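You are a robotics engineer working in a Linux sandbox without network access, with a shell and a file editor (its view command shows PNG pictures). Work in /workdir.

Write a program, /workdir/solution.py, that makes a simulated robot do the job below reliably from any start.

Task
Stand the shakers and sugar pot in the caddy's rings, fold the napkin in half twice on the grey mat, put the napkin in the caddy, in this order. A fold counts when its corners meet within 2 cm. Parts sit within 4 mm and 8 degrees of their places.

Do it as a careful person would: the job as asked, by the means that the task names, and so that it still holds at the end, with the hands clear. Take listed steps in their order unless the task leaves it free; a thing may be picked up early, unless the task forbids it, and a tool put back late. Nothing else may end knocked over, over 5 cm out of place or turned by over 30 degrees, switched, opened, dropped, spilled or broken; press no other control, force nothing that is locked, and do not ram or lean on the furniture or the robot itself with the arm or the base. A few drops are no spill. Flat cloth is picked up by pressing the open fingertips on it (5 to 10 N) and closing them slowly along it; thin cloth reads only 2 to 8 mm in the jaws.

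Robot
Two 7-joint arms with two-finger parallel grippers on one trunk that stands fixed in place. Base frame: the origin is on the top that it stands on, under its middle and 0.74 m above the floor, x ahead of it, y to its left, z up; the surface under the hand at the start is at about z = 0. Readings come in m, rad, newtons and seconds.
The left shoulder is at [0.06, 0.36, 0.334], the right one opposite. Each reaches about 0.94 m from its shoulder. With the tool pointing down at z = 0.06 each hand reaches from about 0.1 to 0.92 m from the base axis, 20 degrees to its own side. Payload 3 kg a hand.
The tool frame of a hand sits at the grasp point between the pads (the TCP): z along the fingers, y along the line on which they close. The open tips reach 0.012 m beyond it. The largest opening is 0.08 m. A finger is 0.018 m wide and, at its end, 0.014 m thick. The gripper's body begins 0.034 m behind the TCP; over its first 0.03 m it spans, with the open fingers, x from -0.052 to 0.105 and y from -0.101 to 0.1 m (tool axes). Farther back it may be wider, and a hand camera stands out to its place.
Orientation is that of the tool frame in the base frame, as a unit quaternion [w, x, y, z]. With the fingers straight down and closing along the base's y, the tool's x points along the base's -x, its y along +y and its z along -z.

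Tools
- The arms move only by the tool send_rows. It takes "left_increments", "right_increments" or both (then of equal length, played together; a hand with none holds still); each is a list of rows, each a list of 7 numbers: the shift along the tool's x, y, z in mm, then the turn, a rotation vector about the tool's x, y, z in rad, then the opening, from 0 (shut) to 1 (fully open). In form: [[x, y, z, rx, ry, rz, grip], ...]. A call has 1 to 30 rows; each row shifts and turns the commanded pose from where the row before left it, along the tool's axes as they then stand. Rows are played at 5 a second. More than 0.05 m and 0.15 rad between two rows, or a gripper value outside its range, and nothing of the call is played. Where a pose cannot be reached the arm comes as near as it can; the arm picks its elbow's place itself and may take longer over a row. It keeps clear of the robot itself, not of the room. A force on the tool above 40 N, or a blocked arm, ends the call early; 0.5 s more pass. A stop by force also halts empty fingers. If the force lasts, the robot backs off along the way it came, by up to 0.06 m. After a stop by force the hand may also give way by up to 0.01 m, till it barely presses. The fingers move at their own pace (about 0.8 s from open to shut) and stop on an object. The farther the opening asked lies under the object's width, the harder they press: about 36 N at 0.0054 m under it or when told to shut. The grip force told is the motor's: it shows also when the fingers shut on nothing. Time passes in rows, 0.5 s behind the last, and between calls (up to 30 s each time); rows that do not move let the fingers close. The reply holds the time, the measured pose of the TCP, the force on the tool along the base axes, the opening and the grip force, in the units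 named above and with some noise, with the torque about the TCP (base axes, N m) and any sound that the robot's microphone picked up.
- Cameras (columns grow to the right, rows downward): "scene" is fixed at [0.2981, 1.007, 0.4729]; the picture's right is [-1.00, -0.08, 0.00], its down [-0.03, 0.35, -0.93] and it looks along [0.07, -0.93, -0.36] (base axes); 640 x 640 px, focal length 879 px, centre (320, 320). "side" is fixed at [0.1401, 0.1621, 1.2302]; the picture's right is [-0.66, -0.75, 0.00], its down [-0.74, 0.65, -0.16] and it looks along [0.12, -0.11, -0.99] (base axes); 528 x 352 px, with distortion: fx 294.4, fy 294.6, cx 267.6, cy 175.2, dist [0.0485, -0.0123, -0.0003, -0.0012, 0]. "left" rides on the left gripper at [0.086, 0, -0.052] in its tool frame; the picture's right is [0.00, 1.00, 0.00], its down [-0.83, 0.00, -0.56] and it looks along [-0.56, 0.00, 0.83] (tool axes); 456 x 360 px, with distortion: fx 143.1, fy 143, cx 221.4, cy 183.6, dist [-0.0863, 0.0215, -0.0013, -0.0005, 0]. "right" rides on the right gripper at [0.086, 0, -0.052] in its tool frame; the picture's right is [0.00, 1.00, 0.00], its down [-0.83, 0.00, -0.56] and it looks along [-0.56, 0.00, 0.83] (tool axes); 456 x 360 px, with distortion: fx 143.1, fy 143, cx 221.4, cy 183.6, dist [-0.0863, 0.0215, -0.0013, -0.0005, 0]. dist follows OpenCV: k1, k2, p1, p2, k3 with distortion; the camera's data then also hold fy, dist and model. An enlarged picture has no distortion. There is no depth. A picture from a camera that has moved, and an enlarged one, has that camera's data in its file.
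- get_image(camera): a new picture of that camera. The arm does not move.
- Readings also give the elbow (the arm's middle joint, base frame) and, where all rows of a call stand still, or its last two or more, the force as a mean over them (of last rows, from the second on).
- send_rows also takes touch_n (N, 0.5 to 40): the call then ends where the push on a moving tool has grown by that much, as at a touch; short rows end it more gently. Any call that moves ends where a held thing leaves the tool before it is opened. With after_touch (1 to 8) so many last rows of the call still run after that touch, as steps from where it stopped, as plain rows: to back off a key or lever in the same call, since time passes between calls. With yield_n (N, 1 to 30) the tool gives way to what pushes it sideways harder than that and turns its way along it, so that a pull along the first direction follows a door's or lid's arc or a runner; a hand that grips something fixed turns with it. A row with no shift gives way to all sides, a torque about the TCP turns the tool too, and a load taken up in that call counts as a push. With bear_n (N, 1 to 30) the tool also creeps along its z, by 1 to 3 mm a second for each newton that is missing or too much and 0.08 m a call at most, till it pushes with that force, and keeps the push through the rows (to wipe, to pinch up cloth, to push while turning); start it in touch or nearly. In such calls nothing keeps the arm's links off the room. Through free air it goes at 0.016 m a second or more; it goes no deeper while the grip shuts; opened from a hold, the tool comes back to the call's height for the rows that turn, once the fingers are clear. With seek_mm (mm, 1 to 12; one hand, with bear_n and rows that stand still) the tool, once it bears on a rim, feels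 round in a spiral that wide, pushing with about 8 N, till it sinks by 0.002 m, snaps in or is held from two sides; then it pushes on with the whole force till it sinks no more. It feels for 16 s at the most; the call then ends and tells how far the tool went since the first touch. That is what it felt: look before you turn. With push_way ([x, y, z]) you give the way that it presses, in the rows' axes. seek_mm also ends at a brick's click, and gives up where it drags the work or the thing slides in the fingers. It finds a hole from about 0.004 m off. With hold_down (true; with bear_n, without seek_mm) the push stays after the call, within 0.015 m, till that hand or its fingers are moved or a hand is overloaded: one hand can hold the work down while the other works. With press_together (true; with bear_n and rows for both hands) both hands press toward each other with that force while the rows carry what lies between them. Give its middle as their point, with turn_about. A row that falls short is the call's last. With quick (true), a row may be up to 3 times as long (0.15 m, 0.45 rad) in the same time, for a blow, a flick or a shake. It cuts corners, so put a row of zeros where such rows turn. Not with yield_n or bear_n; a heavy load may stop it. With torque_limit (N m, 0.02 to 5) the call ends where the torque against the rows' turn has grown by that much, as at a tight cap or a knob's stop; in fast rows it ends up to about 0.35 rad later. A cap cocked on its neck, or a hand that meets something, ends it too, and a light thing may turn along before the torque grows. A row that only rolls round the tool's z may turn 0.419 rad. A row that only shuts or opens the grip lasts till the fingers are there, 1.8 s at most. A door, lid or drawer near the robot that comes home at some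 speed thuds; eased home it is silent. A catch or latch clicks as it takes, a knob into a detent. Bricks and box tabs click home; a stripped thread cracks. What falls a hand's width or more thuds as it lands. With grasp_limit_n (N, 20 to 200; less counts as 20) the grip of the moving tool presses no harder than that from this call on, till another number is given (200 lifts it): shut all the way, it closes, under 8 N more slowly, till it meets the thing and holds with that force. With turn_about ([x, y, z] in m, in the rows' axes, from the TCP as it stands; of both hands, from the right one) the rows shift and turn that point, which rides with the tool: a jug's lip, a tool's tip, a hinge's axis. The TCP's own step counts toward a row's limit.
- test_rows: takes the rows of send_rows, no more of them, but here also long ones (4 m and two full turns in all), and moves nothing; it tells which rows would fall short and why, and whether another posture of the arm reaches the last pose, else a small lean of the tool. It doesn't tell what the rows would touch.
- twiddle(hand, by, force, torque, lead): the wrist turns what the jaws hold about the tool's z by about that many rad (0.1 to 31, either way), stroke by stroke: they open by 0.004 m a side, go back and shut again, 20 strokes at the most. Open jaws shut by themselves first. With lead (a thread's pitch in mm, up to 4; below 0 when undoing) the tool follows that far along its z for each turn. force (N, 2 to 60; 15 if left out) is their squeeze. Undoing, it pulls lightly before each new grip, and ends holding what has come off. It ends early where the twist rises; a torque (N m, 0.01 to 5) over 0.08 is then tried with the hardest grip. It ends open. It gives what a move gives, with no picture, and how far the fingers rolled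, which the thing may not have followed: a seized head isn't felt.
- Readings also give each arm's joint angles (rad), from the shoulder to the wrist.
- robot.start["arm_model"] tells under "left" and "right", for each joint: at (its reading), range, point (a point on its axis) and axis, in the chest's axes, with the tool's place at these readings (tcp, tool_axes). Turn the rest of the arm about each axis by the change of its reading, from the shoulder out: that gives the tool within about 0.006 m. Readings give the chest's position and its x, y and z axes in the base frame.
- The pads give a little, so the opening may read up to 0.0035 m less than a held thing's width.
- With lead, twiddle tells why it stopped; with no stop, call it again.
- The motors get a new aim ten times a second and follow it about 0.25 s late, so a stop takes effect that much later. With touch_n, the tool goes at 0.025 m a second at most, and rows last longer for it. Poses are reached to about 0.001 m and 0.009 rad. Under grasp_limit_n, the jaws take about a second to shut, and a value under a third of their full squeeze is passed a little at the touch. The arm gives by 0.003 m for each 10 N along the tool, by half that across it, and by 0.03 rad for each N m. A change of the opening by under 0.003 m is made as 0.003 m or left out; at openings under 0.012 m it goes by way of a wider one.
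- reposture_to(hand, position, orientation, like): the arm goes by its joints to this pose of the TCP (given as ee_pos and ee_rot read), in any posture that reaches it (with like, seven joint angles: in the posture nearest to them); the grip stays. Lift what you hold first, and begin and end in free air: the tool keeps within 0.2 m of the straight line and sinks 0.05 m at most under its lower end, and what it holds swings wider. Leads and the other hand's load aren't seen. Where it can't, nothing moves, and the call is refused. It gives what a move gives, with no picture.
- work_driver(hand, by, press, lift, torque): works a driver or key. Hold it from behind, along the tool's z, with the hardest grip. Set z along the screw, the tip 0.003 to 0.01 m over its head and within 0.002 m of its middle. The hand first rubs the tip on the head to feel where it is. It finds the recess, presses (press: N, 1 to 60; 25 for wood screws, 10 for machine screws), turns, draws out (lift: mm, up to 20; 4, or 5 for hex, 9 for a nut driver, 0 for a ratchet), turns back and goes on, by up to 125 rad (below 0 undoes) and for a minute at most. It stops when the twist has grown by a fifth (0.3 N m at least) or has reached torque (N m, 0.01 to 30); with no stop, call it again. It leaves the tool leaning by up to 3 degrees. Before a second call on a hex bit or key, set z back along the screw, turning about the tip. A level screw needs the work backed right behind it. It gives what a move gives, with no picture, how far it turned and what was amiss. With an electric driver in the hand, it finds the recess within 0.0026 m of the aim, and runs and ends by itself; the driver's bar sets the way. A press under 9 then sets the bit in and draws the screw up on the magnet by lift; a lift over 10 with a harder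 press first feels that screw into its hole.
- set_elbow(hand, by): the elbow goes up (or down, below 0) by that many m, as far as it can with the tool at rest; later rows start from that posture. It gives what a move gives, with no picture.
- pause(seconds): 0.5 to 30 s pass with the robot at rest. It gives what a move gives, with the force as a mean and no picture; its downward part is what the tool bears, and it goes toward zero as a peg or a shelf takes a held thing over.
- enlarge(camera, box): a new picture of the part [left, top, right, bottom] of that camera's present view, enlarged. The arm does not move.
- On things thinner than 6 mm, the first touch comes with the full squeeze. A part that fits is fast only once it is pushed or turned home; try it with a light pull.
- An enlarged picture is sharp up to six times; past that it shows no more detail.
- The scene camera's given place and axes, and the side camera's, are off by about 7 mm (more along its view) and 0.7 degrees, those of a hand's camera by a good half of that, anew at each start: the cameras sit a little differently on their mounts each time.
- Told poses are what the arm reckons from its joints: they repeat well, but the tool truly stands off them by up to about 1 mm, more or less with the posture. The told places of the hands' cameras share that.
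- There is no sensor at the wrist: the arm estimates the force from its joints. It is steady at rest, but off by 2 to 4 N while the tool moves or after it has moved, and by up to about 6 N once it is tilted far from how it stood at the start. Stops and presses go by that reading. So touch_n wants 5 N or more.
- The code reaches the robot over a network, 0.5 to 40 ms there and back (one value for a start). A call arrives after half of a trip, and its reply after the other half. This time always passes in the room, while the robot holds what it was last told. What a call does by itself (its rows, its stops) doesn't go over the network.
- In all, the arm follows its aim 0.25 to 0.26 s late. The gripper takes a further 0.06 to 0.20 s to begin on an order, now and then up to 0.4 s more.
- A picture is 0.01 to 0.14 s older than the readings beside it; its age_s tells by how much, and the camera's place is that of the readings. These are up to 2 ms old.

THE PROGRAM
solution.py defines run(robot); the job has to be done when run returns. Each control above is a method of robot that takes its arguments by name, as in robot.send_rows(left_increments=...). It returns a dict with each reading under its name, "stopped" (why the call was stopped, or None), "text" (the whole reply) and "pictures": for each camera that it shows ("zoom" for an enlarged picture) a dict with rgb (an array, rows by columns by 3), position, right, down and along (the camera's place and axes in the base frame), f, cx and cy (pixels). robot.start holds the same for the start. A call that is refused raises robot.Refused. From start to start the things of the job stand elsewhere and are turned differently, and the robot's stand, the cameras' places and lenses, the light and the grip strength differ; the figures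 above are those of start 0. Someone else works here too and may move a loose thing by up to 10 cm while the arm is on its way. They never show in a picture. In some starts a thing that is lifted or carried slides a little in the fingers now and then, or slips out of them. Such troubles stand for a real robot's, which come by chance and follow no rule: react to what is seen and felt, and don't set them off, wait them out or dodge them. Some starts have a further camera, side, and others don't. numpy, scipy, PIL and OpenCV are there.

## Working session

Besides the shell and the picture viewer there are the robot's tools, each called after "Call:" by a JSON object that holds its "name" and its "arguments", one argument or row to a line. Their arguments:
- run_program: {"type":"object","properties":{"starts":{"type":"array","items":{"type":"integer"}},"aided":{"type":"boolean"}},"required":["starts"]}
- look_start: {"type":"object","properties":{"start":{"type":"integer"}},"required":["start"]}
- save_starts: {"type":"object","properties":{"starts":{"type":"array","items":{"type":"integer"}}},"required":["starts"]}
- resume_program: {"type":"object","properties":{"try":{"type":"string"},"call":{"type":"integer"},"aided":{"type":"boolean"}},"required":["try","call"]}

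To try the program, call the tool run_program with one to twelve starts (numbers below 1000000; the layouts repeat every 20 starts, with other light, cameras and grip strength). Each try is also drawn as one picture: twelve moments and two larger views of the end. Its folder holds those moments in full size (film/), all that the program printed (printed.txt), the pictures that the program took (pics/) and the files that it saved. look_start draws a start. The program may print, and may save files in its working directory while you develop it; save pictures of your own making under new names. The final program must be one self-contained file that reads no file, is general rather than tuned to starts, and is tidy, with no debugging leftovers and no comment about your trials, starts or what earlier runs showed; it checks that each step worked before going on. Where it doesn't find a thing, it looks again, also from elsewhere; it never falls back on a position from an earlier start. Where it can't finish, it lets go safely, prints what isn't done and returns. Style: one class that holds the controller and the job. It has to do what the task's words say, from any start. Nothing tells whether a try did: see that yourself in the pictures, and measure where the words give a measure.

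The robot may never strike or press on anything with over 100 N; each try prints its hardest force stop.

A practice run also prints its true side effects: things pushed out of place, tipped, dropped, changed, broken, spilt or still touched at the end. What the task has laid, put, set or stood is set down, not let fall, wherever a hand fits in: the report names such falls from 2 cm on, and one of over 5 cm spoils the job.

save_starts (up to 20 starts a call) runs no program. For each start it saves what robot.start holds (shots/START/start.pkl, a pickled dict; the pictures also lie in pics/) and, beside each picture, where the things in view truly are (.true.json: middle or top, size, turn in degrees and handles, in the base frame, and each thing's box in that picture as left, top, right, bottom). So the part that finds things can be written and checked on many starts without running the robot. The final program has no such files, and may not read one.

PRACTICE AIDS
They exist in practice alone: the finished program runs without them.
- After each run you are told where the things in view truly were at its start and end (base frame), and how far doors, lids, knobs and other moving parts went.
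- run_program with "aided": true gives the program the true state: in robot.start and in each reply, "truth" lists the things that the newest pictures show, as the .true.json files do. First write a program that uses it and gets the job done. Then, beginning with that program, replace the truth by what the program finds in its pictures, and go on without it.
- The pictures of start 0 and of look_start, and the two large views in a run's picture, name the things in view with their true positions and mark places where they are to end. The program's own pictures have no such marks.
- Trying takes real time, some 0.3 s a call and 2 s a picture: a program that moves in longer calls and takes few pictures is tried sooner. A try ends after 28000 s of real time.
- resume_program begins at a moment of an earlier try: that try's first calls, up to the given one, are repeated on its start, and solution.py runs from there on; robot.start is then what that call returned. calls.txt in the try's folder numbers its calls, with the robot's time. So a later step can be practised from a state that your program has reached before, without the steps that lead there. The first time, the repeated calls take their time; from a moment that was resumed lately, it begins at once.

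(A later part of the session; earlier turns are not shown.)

Call:
{"name": "run_program", "arguments": {
  "starts": [1,2,5,7,13,16],
  "aided": true
}}

```text
start 1: the program ran to its end; ended at 70 s after 36 calls; force stops 0; side effects: spring napkin is still touched; picture: runs/050_start1/film.png
truly, at the start (base frame, m): shaker middle [0.232, 0.28, 0.037], turned 112.0 degrees; shaker middle [0.421, 0.312, 0.037], turned 122.0 degrees; sugar pot middle [0.34, 0.346, 0.037], turned 117.0 degrees; napkin middle [0.276, 0.108, 0.014], its own corners [[0.219, 0.187, 0.001], [0.19, 0.031, 0.001], [0.351, 0.022, 0.001], [0.353, 0.205, 0.001]], 30% lying open; grey mat top [0.4, -0.285, 0.0], turned 90.0 degrees; caddy top [0.575, 0.125, 0.005], turned 90.0 degrees; caddy middle [0.544, 0.125, 0.013], turned 90.0 degrees
truly, at the end (base frame, m): shaker middle [0.232, 0.28, 0.037], turned 112.0 degrees; shaker middle [0.421, 0.312, 0.037], turned 122.0 degrees; sugar pot middle [0.34, 0.346, 0.037], turned 117.0 degrees; napkin middle [0.425, -0.261, 0.005], its own corners [[0.279, -0.071, 0.005], [0.255, -0.401, 0.001], [0.548, -0.42, 0.014], [0.54, -0.121, 0.001]], 79% lying open; grey mat top [0.4, -0.285, 0.0], turned 90.0 degrees; caddy top [0.575, 0.125, 0.005], turned 90.0 degrees; caddy middle [0.544, 0.125, 0.013], turned 90.0 degrees; folded purple t-shirt middle [0.55, -0.696, 0.01], turned -91.0 degrees; folded purple t-shirt middle [0.541, -0.694, 0.052], turned -90.0 degrees; folded purple t-shirt middle [0.547, -0.7, 0.031], turned -89.0 degrees; pink t-shirt middle [0.287, -0.716, 0.033], its own corners (two of the hem, then the upper outer ends) [[0.271, -0.763, 0.001], [0.274, -0.698, 0.001], [0.27, -0.63, 0.001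], [0.326, -0.78, 0.001]], the middle of its top edge [0.284, -0.672, 0.04], 18% lying open
EXC  if clean else 2.5)
    ~~~~~~~~~~^^^^^^^^^^^^^^^^^^^^^^^^^^^^
  File "solution.py", line 1081, in pinch
    self.check_hold()
    ~~~~~~~~~~~~~~~^^
  File "solution.py", line 1088, in check_hold
    raise RuntimeError("the napkin isn't in the fingers")
RuntimeError: the napkin isn't in the fingers

start 2: the program ran to its end; ended at 156 s after 72 calls; force stops 0; side effects: spring napkin is still touched; picture: runs/050_start2/film.png
truly, at the start (base frame, m): shaker middle [0.093, 0.122, 0.037], turned 121.0 degrees; shaker middle [0.362, 0.236, 0.037], turned 91.0 degrees; sugar pot middle [0.284, 0.255, 0.037], turned 125.0 degrees; napkin middle [0.276, 0.108, 0.014], its own corners [[0.219, 0.187, 0.001], [0.19, 0.031, 0.001], [0.351, 0.022, 0.001], [0.353, 0.205, 0.001]], 30% lying open; grey mat top [0.4, -0.285, 0.0], turned 90.0 degrees; caddy top [0.575, 0.125, 0.005], turned 90.0 degrees; caddy middle [0.544, 0.125, 0.013], turned 90.0 degrees
truly, at the end (base frame, m): shaker middle [0.093, 0.122, 0.037], turned 121.0 degrees; shaker middle [0.362, 0.236, 0.037], turned 91.0 degrees; sugar pot middle [0.284, 0.255, 0.037], turned 125.0 degrees; napkin middle [0.465, -0.177, 0.026], its own corners [[0.353, -0.269, 0.012], [0.476, -0.242, 0.102], [0.476, -0.244, 0.102], [0.356, -0.269, 0.001]], 30% lying open; grey mat top [0.4, -0.285, 0.0], turned 90.0 degrees; caddy top [0.575, 0.125, 0.005], turned 90.0 degrees; caddy middle [0.544, 0.125, 0.013], turned 90.0 degrees
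EXC in_caddy)[self.folds - 1](quadrangle(outline))
    ~~~~~~~~~~~~~~~~~~~~~~~~~~~~~~~~~~~~~~~~~~~~~~~~~~~~^^^^^^^^^^^^^^^^^^^^^
  File "solution.py", line 1259, in fold_again
    raise RuntimeError("the near end of the napkin doesn't lie well")
RuntimeError: the near end of the napkin doesn't lie well

start 5: the program ran to its end; ended at 159 s after 71 calls; force stops 0; side effects: spring napkin is still touched; picture: runs/050_start5/film.png
truly, at the start (base frame, m): shaker middle [0.239, 0.242, 0.037], turned 112.0 degrees; shaker middle [0.349, 0.246, 0.037], turned 105.0 degrees; sugar pot middle [0.331, 0.344, 0.037], turned 70.0 degrees; napkin middle [0.276, 0.108, 0.014], its own corners [[0.219, 0.187, 0.001], [0.19, 0.031, 0.001], [0.351, 0.022, 0.001], [0.353, 0.205, 0.001]], 30% lying open; grey mat top [0.4, -0.285, 0.0], turned 90.0 degrees; caddy top [0.575, 0.125, 0.005], turned 90.0 degrees; caddy middle [0.544, 0.125, 0.013], turned 90.0 degrees
truly, at the end (base frame, m): shaker middle [0.239, 0.242, 0.037], turned 112.0 degrees; shaker middle [0.349, 0.246, 0.037], turned 105.0 degrees; sugar pot middle [0.331, 0.344, 0.037], turned 70.0 degrees; napkin middle [0.462, -0.182, 0.027], its own corners [[0.34, -0.263, 0.015], [0.477, -0.211, 0.115], [0.476, -0.23, 0.108], [0.345, -0.266, 0.003]], 31% lying open; grey mat top [0.4, -0.285, 0.0], turned 90.0 degrees; caddy top [0.575, 0.125, 0.005], turned 90.0 degrees; caddy middle [0.544, 0.125, 0.013], turned 90.0 degrees
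EXC in_caddy)[self.folds - 1](quadrangle(outline))
    ~~~~~~~~~~~~~~~~~~~~~~~~~~~~~~~~~~~~~~~~~~~~~~~~~~~~^^^^^^^^^^^^^^^^^^^^^
  File "solution.py", line 1259, in fold_again
    raise RuntimeError("the near end of the napkin doesn't lie well")
RuntimeError: the near end of the napkin doesn't lie well

start 7: the program ran to its end; ended at 156 s after 73 calls; force stops 0; side effects: spring napkin is still touched; picture: runs/050_start7/film.png
truly, at the start (base frame, m): shaker middle [0.125, 0.198, 0.037], turned 65.0 degrees; shaker middle [0.417, 0.291, 0.037], turned 123.0 degrees; sugar pot middle [0.284, 0.267, 0.037], turned 100.0 degrees; napkin middle [0.276, 0.108, 0.014], its own corners [[0.219, 0.187, 0.001], [0.19, 0.031, 0.001], [0.351, 0.022, 0.001], [0.353, 0.205, 0.001]], 30% lying open; grey mat top [0.4, -0.285, 0.0], turned 90.0 degrees; caddy top [0.575, 0.125, 0.005], turned 90.0 degrees; caddy middle [0.544, 0.125, 0.013], turned 90.0 degrees
truly, at the end (base frame, m): shaker middle [0.125, 0.198, 0.037], turned 65.0 degrees; shaker middle [0.417, 0.291, 0.037], turned 123.0 degrees; sugar pot middle [0.284, 0.267, 0.037], turned 100.0 degrees; napkin middle [0.444, -0.175, 0.022], its own corners [[0.347, -0.264, 0.012], [0.433, -0.241, 0.092], [0.433, -0.243, 0.086], [0.341, -0.245, 0.001]], 28% lying open; grey mat top [0.4, -0.285, 0.0], turned 90.0 degrees; caddy top [0.575, 0.125, 0.005], turned 90.0 degrees; caddy middle [0.544, 0.125, 0.013], turned 90.0 degrees
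EXC ^^^^^^^^^^^^^^^^^^^^^^^^^^^^^^^^^^^^^^^^^^^^^^^^^^^
               for hand, grip in grips.items()}, step)
               ^^^^^^^^^^^^^^^^^^^^^^^^^^^^^^^^^^^^^^^
  File "solution.py", line 652, in move
    raise RuntimeError("an arm fell short of its aim")
RuntimeError: an arm fell short of its aim

start 13: the program ran to its end; ended at 82 s after 39 calls; force stops 0; side effects: spring napkin is still touched; picture: runs/050_start13/film.png
truly, at the start (base frame, m): shaker middle [0.132, 0.218, 0.037], turned 95.0 degrees; shaker middle [0.311, 0.205, 0.037], turned 75.0 degrees; sugar pot middle [0.24, 0.234, 0.037], turned 127.0 degrees; napkin middle [0.226, 0.058, 0.014], its own corners [[0.169, 0.137, 0.001], [0.14, -0.019, 0.001], [0.301, -0.028, 0.001], [0.303, 0.155, 0.001]], 30% lying open; grey mat top [0.35, -0.335, 0.0], turned 90.0 degrees; caddy top [0.525, 0.075, 0.005], turned 90.0 degrees; caddy middle [0.494, 0.075, 0.013], turned 90.0 degrees
truly, at the end (base frame, m): shaker middle [0.132, 0.218, 0.037], turned 95.0 degrees; shaker middle [0.311, 0.205, 0.037], turned 75.0 degrees; sugar pot middle [0.24, 0.234, 0.037], turned 127.0 degrees; napkin middle [0.422, -0.266, 0.014], its own corners [[0.273, -0.092, 0.001], [0.604, -0.169, 0.001], [0.575, -0.326, 0.04], [0.254, -0.31, 0.041]], 64% lying open; grey mat top [0.35, -0.335, 0.0], turned 90.0 degrees; caddy top [0.525, 0.075, 0.005], turned 90.0 degrees; caddy middle [0.494, 0.075, 0.013], turned 90.0 degrees; folded purple t-shirt middle [0.491, -0.744, 0.052], turned -90.0 degrees; folded purple t-shirt middle [0.5, -0.746, 0.01], turned -91.0 degrees; folded purple t-shirt middle [0.497, -0.75, 0.031], turned -89.0 degrees; pink t-shirt middle [0.237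, -0.766, 0.033], its own corners (two of the hem, then the upper outer ends) [[0.221, -0.813, 0.001], [0.224, -0.748, 0.001], [0.22, -0.68, 0.001], [0.276, -0.83, 0.001]], the middle of its top edge [0.234, -0.722, 0.04], 18% lying open
EXC ^^^^^^^^^^^^^^^^^^^^^^^^^^^^^^^^^^^^^^^^^^^^^^^^^^^^^^^^^^^^^^^^^^^^^^^^^^^^^^^^^^^^^^^
              *arguments, **options)
              ^^^^^^^^^^^^^^^^^^^^^^
  File "solution.py", line 652, in move
    raise RuntimeError("an arm fell short of its aim")
RuntimeError: an arm fell short of its aim

start 16: the program ran to its end; ended at 160 s after 72 calls; force stops 0; side effects: spring napkin is still touched; picture: runs/050_start16/film.png
truly, at the start (base frame, m): shaker middle [0.283, 0.231, 0.037], turned 97.0 degrees; shaker middle [0.336, 0.282, 0.037], turned 86.0 degrees; sugar pot middle [0.38, 0.358, 0.037], turned 58.0 degrees; napkin middle [0.276, 0.108, 0.014], its own corners [[0.219, 0.187, 0.001], [0.19, 0.031, 0.001], [0.351, 0.022, 0.001], [0.353, 0.205, 0.001]], 30% lying open; grey mat top [0.4, -0.285, 0.0], turned 90.0 degrees; caddy top [0.575, 0.125, 0.005], turned 90.0 degrees; caddy middle [0.544, 0.125, 0.013], turned 90.0 degrees
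truly, at the end (base frame, m): shaker middle [0.283, 0.231, 0.037], turned 97.0 degrees; shaker middle [0.336, 0.282, 0.037], turned 86.0 degrees; sugar pot middle [0.38, 0.358, 0.037], turned 58.0 degrees; napkin middle [0.467, -0.172, 0.025], its own corners [[0.344, -0.252, 0.014], [0.478, -0.229, 0.098], [0.48, -0.232, 0.087], [0.353, -0.254, 0.001]], 31% lying open; grey mat top [0.4, -0.285, 0.0], turned 90.0 degrees; caddy top [0.575, 0.125, 0.005], turned 90.0 degrees; caddy middle [0.544, 0.125, 0.013], turned 90.0 degrees
EXC in_caddy)[self.folds - 1](quadrangle(outline))
    ~~~~~~~~~~~~~~~~~~~~~~~~~~~~~~~~~~~~~~~~~~~~~~~~~~~~^^^^^^^^^^^^^^^^^^^^^
  File "solution.py", line 1259, in fold_again
    raise RuntimeError("the near end of the napkin doesn't lie well")
RuntimeError: the near end of the napkin doesn't lie well
```

```bash
cd /workdir; python3 ks.py 050
```

```text
050_start1   n2 [36 70s]  the napkin isn't in the fingers
050_start2   n3 ( -4   0  6) (  3   9 13) [72 156s]  the near end of the napkin doesn't lie well
050_start5   n3 ( -5   3 11) ( -3   4 14) [71 159s]  the near end of the napkin doesn't lie well
050_start7   n3 (  4  -9 19) (  6   5 12) [73 156s]  an arm fell short of its aim
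050_start13  n2 [39 82s]  an arm fell short of its aim
050_start16  n3 ( -9   2 13) ( -3   9 13) [72 160s]  the near end of the napkin doesn't lie well
```

```bash
cd /workdir; ls; ls runs | tail -20; wc -l src/*; cat src/00_head.py src/05_const.py src/10_geom.py src/20_pics.py
```

```text
base.py
dev.py
e.py
kin.py
ks.py
lg.sh
lib.py
mk.sh
mont.py
mounts018.pkl
nv.py
ortho.py
pics
pk.py
pv.py
runs
shots
solution.py
src
start0
t.py
t_cal.py
v
036_start1
037_start1
038_start1
039_start1
040_start1
041_start1
042_start1
043_start1
044_start1
045_start1
046_start1
047_start1
048_start1
049_start13
050_start1
050_start13
050_start16
050_start2
050_start5
050_start7
   11 src/00_head.py
   36 src/05_const.py
   70 src/10_geom.py
  122 src/20_pics.py
  184 src/30_things.py
  109 src/40_napkin.py
   43 src/45_hand.py
  179 src/60_ctrl.py
  250 src/70_stand.py
  299 src/80_napkin.py
 1303 total
"""Set the caddy: shakers and sugar pot into their rings, then the napkin, folded twice, into the tray."""
from collections import namedtuple

import cv2
import numpy as np
from scipy import ndimage
from scipy.optimize import least_squares, minimize
from scipy.spatial.transform import Rotation

HANDS = ("left", "right")
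UP = np.array([0.0, 0.0, 1.0])
OTHER = {"left": "right", "right": "left"}
FULL_OPENING, CLEAR_HEIGHT, STEEP = 0.08, 0.15, 0.9
WRIST_MIDDLE, WRIST_RANGE = {"left": -0.785, "right": 0.785}, 2.7
SURVEY_POSES = (("right", (0.27, 0.24), (0.09, -0.28)), ("right", (0.27, 0.24), (0.05, -0.08)),
                ("left", (0.27, 0.24), (0.15, 0.23)), ("right", (0.3, -0.15), (0.12, -0.15)),
                ("left", (0.45, 0.2), (0.0, 0.12)), ("right", (0.4, -0.15), (0.03, 0.15)))

# The caddy's shape in its own frame: origin in the tray's middle, rings toward -x.
TRAY_HALF, TRAY_WALL, CADDY_FLOOR, CADDY_TOP = 0.1155, 0.004, 0.005, 0.026
RING_WALL = 0.0027
RINGS = (("shaker", (-0.147, -0.0777), 0.019), ("sugar pot", (-0.147, 0.0), 0.026),
         ("shaker", (-0.147, 0.0777), 0.019))

# Outline (radius, height) of each thing, rims seen from the side, and its coloured band.
THINGS = {
    "shaker": {"radius": 0.017, "hold": 0.049, "band": (0.036, 0.046), "rims": ((0.0158, 0.0555),),
               "outline": ((0.0165, 0.0), (0.017, 0.05), (0.0158, 0.0655), (0.012, 0.07), (0.007, 0.073))},
    "sugar pot": {"radius": 0.024, "hold": 0.046, "band": (0.016, 0.034), "rims": ((0.022, 0.049), (0.022, 0.053)),
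                  "outline": ((0.0235, 0.0), (0.024, 0.045), (0.022, 0.053))},
}
THING_TOP = 0.073
ANY_YAW = (None, *np.arange(24) * np.pi / 12)
Thing = namedtuple("Thing", "kind place yaw floor")
Corner = namedtuple("Corner", "point inward merit index")
NAPKIN = 0.335
Grip = namedtuple("Grip", "place inward rotation")
# An edge is pinched with one fingertip on the cloth, FLAP inside the edge and MARGIN from the corner.
FLAP, MARGIN, PINCH_OPENING = 0.03, 0.018, 0.05
# The tool's height with its fingertips on the bare mat, and what each layer of cloth adds.
TIP_HEIGHT, LAYER = 0.012, 0.002
# The left and right wrists' pitch when the hands stand back to back on a short edge.
BACK_TO_BACK = (0.0, -0.18)
# How far beyond the left and right hand a corner comes to lie, in the first and the second fold.
THROW = ((0.032, 0.021), (0.028, 0.026))
# All four layers are pinched with both fingertips on the cloth, STUB from the fold.
STUB, STACK_OPENING = 0.02, 0.06


# ---------------------------------------------------------------- geometry

def unit(v):
    v = np.asarray(v, float)
    return v / (np.linalg.norm(v, axis=-1, keepdims=True) + 1e-12)


def length(v):
    return float(np.linalg.norm(v))


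def heading(v):
    return float(np.arctan2(v[1], v[0]))


def direction(angle):
    return np.stack([np.cos(angle), np.sin(angle)], -1)


def left_of(v):
    return np.array([-v[1], v[0]])


def wrap(angle):
    return (angle + np.pi) % (2 * np.pi) - np.pi


def at(xy, z):
    """Points of the plane, put at a height."""
    xy = np.asarray(xy, float)[..., :2]
    return np.concatenate([xy, np.broadcast_to(z, xy.shape[:-1])[..., None]], -1)


def pointing_down(yaw=0.0, pitch=0.0):
    """Tool orientation; its back faces yaw (the camera the other way) and the wrist leans back by pitch."""
    return Rotation.from_euler("ZY", [yaw, pitch]) * Rotation.from_matrix(np.diag([-1.0, 1.0, -1.0]))


def leaning(rot, angle, toward):
    """The same tool orientation with the wrist leant toward a level direction."""
    return Rotation.from_rotvec(angle * at(left_of(unit(toward)), 0.0)) * rot


def in_frame(frame, local):
    """Base-frame place of points given in a level frame (x, y, angle)."""
    along = direction(frame[2])
    local = np.asarray(local, float)
    return frame[:2] + local[..., :1] * along + local[..., 1:] * left_of(along)


def turned(v, angle):
    return in_frame(np.array([0.0, 0.0, angle]), v)


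def rectangle(box):
    """Corners, anticlockwise, of (x, y, angle, length, width)."""
    along = direction(box[2])
    signs = np.array([[-1, -1], [1, -1], [1, 1], [-1, 1]]) / 2
    return np.array(box[:2]) + signs[:, :1] * box[3] * along + signs[:, 1:] * box[4] * left_of(along)


def bounding_box(points):
    """Smallest (x, y, angle, length, width) round some points, with the angle nearest to the base's x."""
    centre, size, angle = cv2.minAreaRect(np.float32(points) * 1000)
    quarters = round(angle / 90)
    size = size[::-1] if quarters % 2 else size
    return np.array([centre[0] / 1000, centre[1] / 1000, np.radians(angle - 90 * quarters),
                     size[0] / 1000, size[1] / 1000])


# ---------------------------------------------------------------- pictures

def make_view(picture, mount=np.zeros(6)):
    """A picture with its camera, corrected by the mount's error (shift, turn) in the camera's own axes."""
    axes = np.array([picture["right"], picture["down"], picture["along"]], float).T
    return {"picture": picture, "rgb": np.float32(picture["rgb"]), "f": picture["f"],
            "centre": np.array([picture["cx"], picture["cy"]]) - 0.5,
            "eye": np.array(picture["position"]) + axes @ mount[:3],
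            "axes": axes @ Rotation.from_rotvec(mount[3:]).as_matrix()}


def project(view, points):
    local = (points - view["eye"]) @ view["axes"]
    return view["f"] * local[..., :2] / np.maximum(local[..., 2:], 1e-4) + view["centre"]


def on_plane(view, pixels, z=0.0):
    rays = at((pixels - view["centre"]) / view["f"], 1.0) @ view["axes"].T
    return (view["eye"] + rays * ((z - view["eye"][2]) / rays[..., 2:]))[..., :2]


def sample(image, pixels):
    """The picture's values at any array of pixel places; NaN outside of it."""
    flat = np.float32(np.clip(pixels, -1e4, 1e4)).reshape(-1, 2)
    padded = np.concatenate([flat, np.zeros((-len(flat) % 1024, 2), np.float32)]).reshape(-1, 1024, 2)
    values = cv2.remap(image, padded, None, cv2.INTER_LINEAR, borderMode=cv2.BORDER_CONSTANT,
                       borderValue=(np.nan,) * 4)
    return values.reshape((-1,) + image.shape[2:])[:len(flat)].reshape(pixels.shape[:-1] + image.shape[2:])


def floor_grid(low, high, cell):
    return np.stack(np.meshgrid(np.arange(low[0], high[0], cell), np.arange(low[1], high[1], cell),
                                indexing="ij"), -1)


def log_colour(view, blur):
    return np.log(cv2.GaussianBlur(view["rgb"], (0, 0), blur) + 6.0)


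def largest_blob(mask):
    labels, count = ndimage.label(mask)
    if count == 0:
        return mask
    return labels == 1 + np.argmax(np.bincount(labels.ravel())[1:])


def disc(radius):
    return cv2.getStructuringElement(cv2.MORPH_ELLIPSE, (2 * radius + 1, 2 * radius + 1))


def opened(mask, radius):
    return cv2.morphologyEx(np.uint8(mask), cv2.MORPH_OPEN, disc(radius)) > 0


def closed(mask, radius):
    return cv2.morphologyEx(np.uint8(mask), cv2.MORPH_CLOSE, disc(radius)) > 0


def steps_across(view, image, points, normals, reach, least):
    """Pixels where the image rises most steeply near 3D points along their normals, and which were found."""
    offsets = np.arange(-reach, reach + 1e-6, 0.0005)
    profiles = sample(image, project(view, points[:, None] + offsets[:, None] * normals[:, None]))
    slopes = np.nan_to_num(profiles[:, 4:] - profiles[:, :-4])
    best = np.clip(np.argmax(slopes, 1), 1, slopes.shape[1] - 2)
    before, peak, after = (slopes[np.arange(len(best)), best + k] for k in (-1, 0, 1))
    shift = np.clip((after - before) / (2 * (2 * peak - before - after) + 1e-9), -1, 1)
    found = (peak > least) & (peak >= np.maximum(before, after))
    return project(view, points + (offsets[best + 2] + 0.0005 * shift)[:, None] * normals), found


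# ---------------------------------------------------------------- the mat, and the cameras' mounts

def find_mat(view):
    """The big patch that is bluer than the table, as a box; None if there is none."""
    grid = floor_grid((0.0, -0.8), (0.85, 0.3), 0.003)
    colour = sample(log_colour(view, 1.5), project(view, at(grid, 0.0)))
    blue, green = colour[..., 2] - colour[..., 0], colour[..., 1] - (colour[..., 0] + colour[..., 2]) / 2
    plain = (np.abs(blue) < 0.45) & (np.abs(green) < 0.16)
    if plain.sum() < 5000:
        return None
    level = cv2.threshold(np.uint8((blue[plain] + 0.5) * 255), 0, 255, cv2.THRESH_OTSU)[0] / 255 - 0.5
    blob = largest_blob(opened(closed(plain & (blue > level), 2), 12))
    if blob.sum() < 5000:
        return None
    box = bounding_box(grid[blob])
    return box if blob.sum() * 0.003 ** 2 > 0.7 * box[3] * box[4] else None


def fit_mounts(pictures, mat):
    """Fit the mat's box and each hand camera's mount to the mat's edges in (hand, picture) pairs."""
    def mount(x, hand):
        return x[5:11] if hand == "left" else x[11:17]

    def sides(box):
        corners = rectangle(box)
        edges = np.roll(corners, -1, 0) - corners
        return corners, edges, unit(edges[:, ::-1] * [1, -1])

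    def misses(x, seen):
        corners, _, normals = sides(x[:5])
        off = [((on_plane(make_view(picture, mount(x, hand)), pixels) - corners[side]) * normals[side]).sum(1)
               for hand, picture, pixels, side in seen]
        return np.concatenate(off + [x[5:] * np.tile([0.05] * 3 + [0.03] * 3, 2)]) * 1000

    x = np.r_[mat, np.zeros(12)]
    side = np.repeat(np.arange(4), 40)
    part = np.tile(np.linspace(0.04, 0.96, 40), 4)[:, None]
    for reach in (0.03, 0.01, 0.004):
        corners, edges, normals = sides(x[:5])
        seen = []
        for hand, picture in pictures:
            view = make_view(picture, mount(x, hand))
            grey = cv2.GaussianBlur(view["rgb"].mean(2), (0, 0), 0.8)
            pixels, found = steps_across(view, grey, at(corners[side] + part * edges[side], 0.0),
                                         at(normals[side], 0.0), reach, 8.0)
            seen.append((hand, {**picture, "rgb": 0}, pixels[found], side[found]))
        x = least_squares(misses, x, args=(seen,), loss="soft_l1" if reach > 0.02 else "cauchy",
                          f_scale=reach * 120, x_scale=0.003, max_nfev=25).x
    share = np.sum(np.abs(misses(x, seen)[:-12]) < 1.0) / (len(side) * len(pictures))
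    return x[:5], {hand: mount(x, hand) for hand in HANDS}, share
```

```bash
cd /workdir; cat src/40_napkin.py src/45_hand.py src/60_ctrl.py
```

```text
# ---------------------------------------------------------------- the napkin

def cloth_mask(view):
    """The pixels that have the napkin's yellow."""
    tint = tints(view, 0.7)
    return (tint[..., 1] > 0.42) & (tint[..., 0] < 0.1 + 0.2 * tint[..., 1])


def hide_caddy(view, mask, caddy):
    """A mask without the pixels that the caddy's rings and walls cover, or their mirror image in its floor."""
    mask, side = np.uint8(mask), 2 * TRAY_HALF + 0.006
    boxes = [(*in_frame(caddy, (-0.145, 0.0)), caddy[2], 0.072, 0.212)]
    boxes += [(*caddy[:2] + (TRAY_HALF - TRAY_WALL / 2) * direction(angle), angle, TRAY_WALL + 0.006, side)
              for angle in caddy[2] + np.arange(4) * np.pi / 2]
    for box in boxes:
        corners = np.concatenate([at(rectangle(box), z) for z in (2 * CADDY_FLOOR - CADDY_TOP, CADDY_TOP)])
        cv2.fillConvexPoly(mask, cv2.convexHull(np.int32(project(view, corners).round().clip(-5000, 5000))), 0)
    return mask > 0


def outline_of(view, mask, z):
    """The rim of the largest patch of a mask, laid on a level plane: anticlockwise, a point to the millimetre."""
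    patch = largest_blob(opened(closed(mask, 1), 1))
    if patch.sum() < 300:
        return None
    fine = cv2.resize(cv2.GaussianBlur(np.float32(patch), (0, 0), 0.7), None, fx=2, fy=2) > 0.5
    rim = max(cv2.findContours(np.uint8(fine), cv2.RETR_EXTERNAL, cv2.CHAIN_APPROX_NONE)[0], key=len)[:, 0]
    rim = on_plane(view, ndimage.gaussian_filter1d(rim / 2 - 0.25, 1.5, axis=0, mode="wrap"), z)
    rim = rim if cv2.contourArea(np.float32(rim), True) > 0 else rim[::-1]
    along = np.r_[0.0, np.cumsum(np.linalg.norm(np.diff(rim, axis=0), axis=1))]
    return np.stack([np.interp(np.arange(0, along[-1], 0.001), along, axis) for axis in rim.T], 1)


def area_of(outline):
    return cv2.contourArea(np.float32(outline))


def corners_of(outline):
    """The outline's points, in their order, each with its inward direction and how like a cloth's corner it is."""
    def bend(span):
        ahead, behind = np.roll(outline, -span, 0) - outline, outline - np.roll(outline, span, 0)
        return wrap(np.arctan2(*ahead.T[::-1]) - np.arctan2(*behind.T[::-1]))

    def leg(index, way):
        points = outline[(index + way * np.arange(4, 26)) % len(outline)]
        return points.mean(0), unit(points[-6:].mean(0) - points[:6].mean(0))

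    sharpness = bend(10) + bend(24)
    hull = cv2.convexHull(np.float32(outline))
    corners = []
    for index in np.flatnonzero((sharpness == ndimage.maximum_filter1d(sharpness, 50, mode="wrap")) & (sharpness > 1.3)):
        (a, ahead), (b, behind) = leg(index, 1), leg(index, -1)
        angle = np.arccos(np.clip(ahead @ behind, -1, 1))
        inward, point = unit(ahead + behind), outline[index]
        blunt = 0.01
        if 0.6 < angle < 2.4:
            meet = a + np.linalg.solve(np.array([ahead, -behind]).T, b - a)[0] * ahead
            blunt = length(meet - point)
            point = meet if blunt < 0.004 else point
        sunk = max(0.0, cv2.pointPolygonTest(hull, tuple(point), True))
        flaws = np.array([(angle - np.pi / 2) / 0.6, (bend(45)[index] - np.pi / 2) / 0.9, blunt / 0.006, sunk / 0.02])
        corners.append(Corner(point, inward, np.exp(-flaws @ flaws), index))
    return corners


def corner_toward(outline, outward):
    """Where the edges meet at the corner that lies farthest in a direction, whatever the tip itself does."""
    tip = np.argmax(outline @ outward)
    legs = [outline[(tip + way * np.arange(14, 60)) % len(outline)] for way in (1, -1)]
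    ways = [unit(leg[-15:].mean(0) - leg[:15].mean(0)) for leg in legs]
    if abs(ways[0] @ ways[1]) > 0.6:
        return outline[tip]
    reach = np.linalg.solve(np.array([ways[0], -ways[1]]).T, legs[1].mean(0) - legs[0].mean(0))[0]
    return legs[0].mean(0) + reach * ways[0]


def quadrangle(outline):
    """The corners of a folded napkin: near right, far right, far left, near left."""
    angle = bounding_box(outline)[2]
    return np.array([corner_toward(outline, direction(angle + k * np.pi / 4)) for k in (-3, -1, 1, 3)])


def sides_of(points):
    return np.linalg.norm(np.roll(points, -1, 0) - points, axis=1)


def is_folded(outline, folds):
    """Whether an outline is that of the napkin folded in half once or twice, with its corners together."""
    corners = quadrangle(outline)
    excess = sides_of(corners) - NAPKIN * np.array([1 / folds, 0.5] * 2)
    print("shape", folds, (corners * 1000).round().astype(int).tolist(), (excess * 1000).round(), round(area_of(outline) / area_of(corners), 3))
    return -0.03 < excess.min() and excess.max() < 0.025 and abs(area_of(outline) / area_of(corners) - 1) < 0.1


def edge_grips(ends, flaps):
    """Grips for the left and right hand at the ends of an edge, each by its flap to the edge's right.

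    On a short edge the hands stand back to back.
    """
    along = unit(ends[1] - ends[0])
    inward = -left_of(along)
    if length(ends[1] - ends[0]) > 0.25:
        rotations = [pointing_down(heading(along))] * 2
    else:
        rotations = [pointing_down(heading(back * along), pitch) for back, pitch in zip((1, -1), BACK_TO_BACK)]
    return {hand: Grip(end + way * MARGIN * along + flap * inward, inward, rotation)
            for hand, end, way, flap, rotation in zip(HANDS, ends, (1, -1), flaps, rotations)}


# ---------------------------------------------------------------- the hand's room

def hand_points(opening):
    """Points on the fingers, body, camera and wrist, in the tool frame."""
    def block(xs, ys, zs):
        return np.stack(np.meshgrid(xs, ys, zs), -1).reshape(-1, 3)

    across = np.linspace(-0.101, 0.101, 15)
    parts = [block((-0.009, 0.009), np.outer((-1, 1), (opening / 2, opening / 2 + thick)).ravel(), z)
             for z, thick in ((0.012, 0.014), (-0.011, 0.02), (-0.034, 0.028))]
    parts += [block((-0.02, 0.0, 0.02), across, -0.034), block((-0.032, 0.032), across, (-0.05, -0.08, -0.11)),
              block(-0.052, (-0.02, 0.02), (-0.05, -0.085)),
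              block((0.05, 0.07, 0.088, 0.105), (-0.015, 0.015), (-0.047, -0.066))]
    parts += [circle(np.zeros(2), 0.05, z, 10)[0] for z in (-0.12, -0.17, -0.22, -0.27)]
    return np.concatenate(parts)


def clearance(points, posts, fence):
    """Least distance of some points from upright posts (x, y, radius, bottom, top) and from the plane x = fence."""
    posts = np.asarray(posts, float)[:, None]
    beside = np.linalg.norm(points[:, :2] - posts[..., :2], axis=2) - posts[..., 2]
    above = np.maximum(points[:, 2] - posts[..., 4], posts[..., 3] - points[:, 2])
    return min(np.maximum(beside, above).min(), fence - points[:, 0].max())


def swept(points, poses):
    """Where points of the tool frame pass on the way through poses (position, rotation)."""
    passed = []
    for (a, first), (b, second) in zip(poses, poses[1:]):
        swing = (first.inv() * second).as_rotvec()
        for part in np.linspace(0, 1, 2 + int(length(b - a) / 0.015 + length(swing) / 0.15)):
            passed.append(a + part * (b - a) + (first * Rotation.from_rotvec(part * swing)).apply(points))
    return np.concatenate(passed)


def backed_off(position, rotation, distance=0.1):
    return position - rotation.apply(distance * UP)


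def yaw_of(rotation):
    return heading(rotation.apply([-1.0, 0.0, 0.0]))


class CaddyJob:
    """The controller of the two arms and their cameras, and the steps of the job."""

    def __init__(self, robot):
        self.robot = robot
        self.reading = start = robot.start
        self.opening = {hand: FULL_OPENING for hand in HANDS}
        self.shoulder = {hand: np.add(start["arm_model"][hand]["point"][0], start["chest position"]) for hand in HANDS}
        self.lens = {hand: (start["pictures"][hand], *self.pose(hand)) for hand in HANDS}
        self.mount = {hand: np.zeros(6) for hand in HANDS}
        self.mat = self.caddy = self.napkin = None
        self.loose, self.held = [], []
        self.filled = set()
        self.folds = 0
        self.tried = []

    # ------------------------------------------------------------ moving

    def position(self, hand):
        return np.array(self.reading[hand + "_ee_pos"])

    def rotation(self, hand):
        return Rotation.from_quat(np.roll(self.reading[hand + "_ee_rot"], -1))

    def width(self, hand):
        return self.reading[hand + "_grip_width"]

    def bearing(self, hand, place):
        """The direction in which a place lies from the hand's shoulder."""
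        return heading(place[:2] - self.shoulder[hand][:2])

    def wrist_turn(self, hand, place, yaw):
        """How far the wrist is turned from the middle of its range with the hand's back facing yaw."""
        return wrap(yaw - self.bearing(hand, place) - WRIST_MIDDLE[hand])

    def reaches(self, hand, position, rotation):
        """A quick estimate of whether the arm can take a pose."""
        wrist = backed_off(position, rotation, 0.207) - self.shoulder[hand]
        turn = self.wrist_turn(hand, position, yaw_of(rotation))
        apart = length((position - self.shoulder[OTHER[hand]])[:2])
        return length(wrist) < 0.79 and length(wrist[:2]) > 0.33 and abs(turn) < WRIST_RANGE and apart > 0.26

    def rows_for(self, paths, step, turn):
        """Rows that take hands together through waypoints (position, rotation, opening); None keeps a part."""
        now = {hand: (*self.pose(hand), self.opening[hand]) for hand in paths}
        rows = {hand: [] for hand in paths}
        for leg in zip(*paths.values()):
            goal = {hand: [old if new is None else new for old, new in zip(now[hand], (*point, None, None))]
                    for hand, point in zip(paths, leg)}
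            shift = {hand: goal[hand][0] - now[hand][0] for hand in paths}
            swing = {hand: (now[hand][1].inv() * goal[hand][1]).as_rotvec() for hand in paths}
            count = int(np.ceil(max(max(length(shift[hand]) / step, length(swing[hand]) / turn, 1) for hand in paths)))
            for hand in paths:
                for k, opening in enumerate(np.linspace(now[hand][2], goal[hand][2], count + 1)[1:]):
                    rotation = now[hand][1] * Rotation.from_rotvec(swing[hand] * k / count)
                    rows[hand].append([*rotation.inv().apply(shift[hand]) * 1000 / count, *swing[hand] / count,
                                       np.clip(opening / FULL_OPENING, 0, 1)])
            now = goal
        return {hand: np.array(rows[hand]) for hand in paths}, {hand: now[hand][0] for hand in paths}

    def move(self, paths, step=0.045, turn=0.14, **options):
        """Play waypoints. Returns whether an asked-for touch ended the move; any other stop is an error."""
        rows, ends = self.rows_for(paths, step, turn)
        for first in range(0, len(next(iter(rows.values()))), 30):
            part = {hand: rows[hand][first:first + 30] for hand in paths}
            self.reading = self.robot.send_rows(**{hand + "_increments": part[hand].tolist() for hand in paths},
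                                                **options)
            self.opening.update({hand: part[hand][-1, 6] * FULL_OPENING for hand in paths})
            stopped = self.reading["stopped"]
            if stopped and ("as was asked" in stopped or "seek_mm" in options):
                return True
            if stopped:
                raise RuntimeError(stopped)
        if "bear_n" not in options and any(length(self.position(hand) - ends[hand]) > 0.015 for hand in paths):
            raise RuntimeError("an arm fell short of its aim")
        return False

    def route(self, hand, start, end, height):
        """Poses from one to another: up to a height, across with the wrist turning inside its range, and down."""
        shoulder = self.shoulder[hand]
        first, last = (at(position, max(position[2], height)) for position, _ in (start, end))
        yaws = [self.bearing(hand, position) + WRIST_MIDDLE[hand] + self.wrist_turn(hand, position, yaw_of(rotation))
                for position, rotation in (start, end)]
        leans = [Rotation.from_euler("z", -yaw) * rotation for yaw, (_, rotation) in zip(yaws, (start, end))]
        halfway = Rotation.from_euler("z", np.mean(yaws)) * Rotation.concatenate(leans).mean()
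        middle = (first + last) / 2 - shoulder
        middle[:2] *= max(1.0, min(0.42, *(length((p - shoulder)[:2]) for p in (first, last))) / length(middle[:2]))
        return [(first, start[1]), (shoulder + middle, halfway), (last, end[1]), end]

    def pose(self, hand):
        return self.position(hand), self.rotation(hand)

    def travel(self, hand, position, rotation, opening=None, height=CLEAR_HEIGHT, step=0.045):
        up, across, *down = self.route(hand, self.pose(hand), (position, rotation), height)
        self.move({hand: [up, (*across, opening), *down]}, step)

    def lower(self, hand, height, force=6):
        """Go straight down toward a height until the tool or its load touches; whether it did."""
        return self.move({hand: [(at(self.position(hand), height),)]}, touch_n=force)

    def feasible(self, paths):
        rows, _ = self.rows_for(paths, 0.2, 0.6)
        reply = self.robot.test_rows(**{hand + "_increments": rows[hand].tolist() for hand in paths})
        return "fall short" not in reply["text"]

    def set_opening(self, openings, **options):
        self.move({hand: [(None, None, opening)] * 3 for hand, opening in openings.items()}, **options)

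    def attempt(self, step, *arguments, **options):
        """Run a step; whether it went through without trouble."""
        try:
            step(*arguments, **options)
        except (RuntimeError, self.robot.Refused) as trouble:
            print(f"Trouble: {trouble}")
            return False
        return True

    def settle_at(self, hand, position, rotation, opening):
        """Go to a pose in free air and see to it that the elbow stands upright there."""
        there = (length(self.position(hand) - position) < 0.02
                 or self.attempt(self.travel, hand, position, rotation, opening))
        if not there or np.abs(self.reading[hand + "_joint angles"])[[2, 4]].max() > 0.3:
            turn = self.wrist_turn(hand, position, yaw_of(rotation)) + WRIST_MIDDLE[hand]
            mirror = -1.0 if hand == "left" else 1.0
            self.reading = self.robot.reposture_to(
                hand=hand, position=position.tolist(), orientation=np.roll(rotation.as_quat(), 1).tolist(),
                like=[mirror * self.bearing(hand, position), 0.0, 0.0, 2.4, 0.0, 0.9, -mirror * turn])

    def park(self, hand):
        """Take a hand out of the other's way."""
        outward = 0.6 if hand == "left" else -0.6
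        self.settle_at(hand, at(self.shoulder[hand][:2] + 0.38 * direction(outward), 0.3), pointing_down(outward),
                       FULL_OPENING)

    # ------------------------------------------------------------ looking

    def look(self, hand, centre, half, top=0.0):
        """An enlarged view, by a hand's camera, of the box round a place on the table."""
        picture, position, rotation = self.lens[hand]
        points = np.array([at(centre[:2] + half * np.array([x, y]), z)
                           for x in (-1, 0, 1) for y in (-1, 0, 1) for z in (0.0, top)])
        as_at_start = position + (rotation * self.rotation(hand).inv()).apply(points - self.position(hand))
        lens = make_view(picture)
        rays = np.clip((project(lens, as_at_start) - lens["centre"]) / lens["f"], -2, 2)
        square = (rays ** 2).sum(1, keepdims=True)
        pixels = lens["centre"] + lens["f"] * rays * (1 + picture["dist"][0] * square + picture["dist"][1] * square ** 2)
        size = np.array(picture["rgb"].shape[1::-1])
        low = np.clip(pixels.min(0), 0, size - 40)
        box = np.r_[low, np.clip(pixels.max(0), low + 40, size)]
        zoom = self.robot.enlarge(camera=hand, box=box.astype(int).tolist())["pictures"]["zoom"]
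        return make_view(zoom, self.mount[hand])

    def look_from_above(self, hand, centre, half, shift=(0.05, 0.0), yaw=0.0, pitch=0.3, top=0.0):
        self.travel(hand, at(centre[:2] + np.array(shift), 0.33), pointing_down(yaw, pitch), FULL_OPENING)
        return self.look(hand, centre, half, top)

    def find_workplace(self):
        """Find the mat, and learn from its edges how the hands' cameras sit on their mounts."""
        self.park("left")
        for centre in ((0.4, -0.25), (0.4, -0.05), (0.4, -0.45), (0.35, 0.1)):
            mat = find_mat(self.look_from_above("right", np.array(centre), 0.45))
            if mat is not None:
                break
        else:
            raise RuntimeError("the mat wasn't found")
        pictures = []
        for hand, shift, yaw, pitch in (("right", (0.1, -0.11), 0.0, 0.45), ("right", (0.1, 0.13), 0.0, 0.35),
                                        ("right", (0.05, 0.08), np.pi / 2, 0.45), ("left", (0.02, 0.23), 0.0, 0.3),
                                        ("left", (0.02, 0.13), -np.pi / 2, 0.3)):
            if hand == "left":
                self.park("right")
            view = self.look_from_above(hand, mat, mat[3:] / 2 + 0.05, shift, yaw, pitch)
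            pictures.append((hand, view["picture"]))
        self.mat, self.mount, share = fit_mounts(pictures, mat)
        if share < 0.4:
            raise RuntimeError("the mat's edges weren't seen clearly")
        self.park("left")
```

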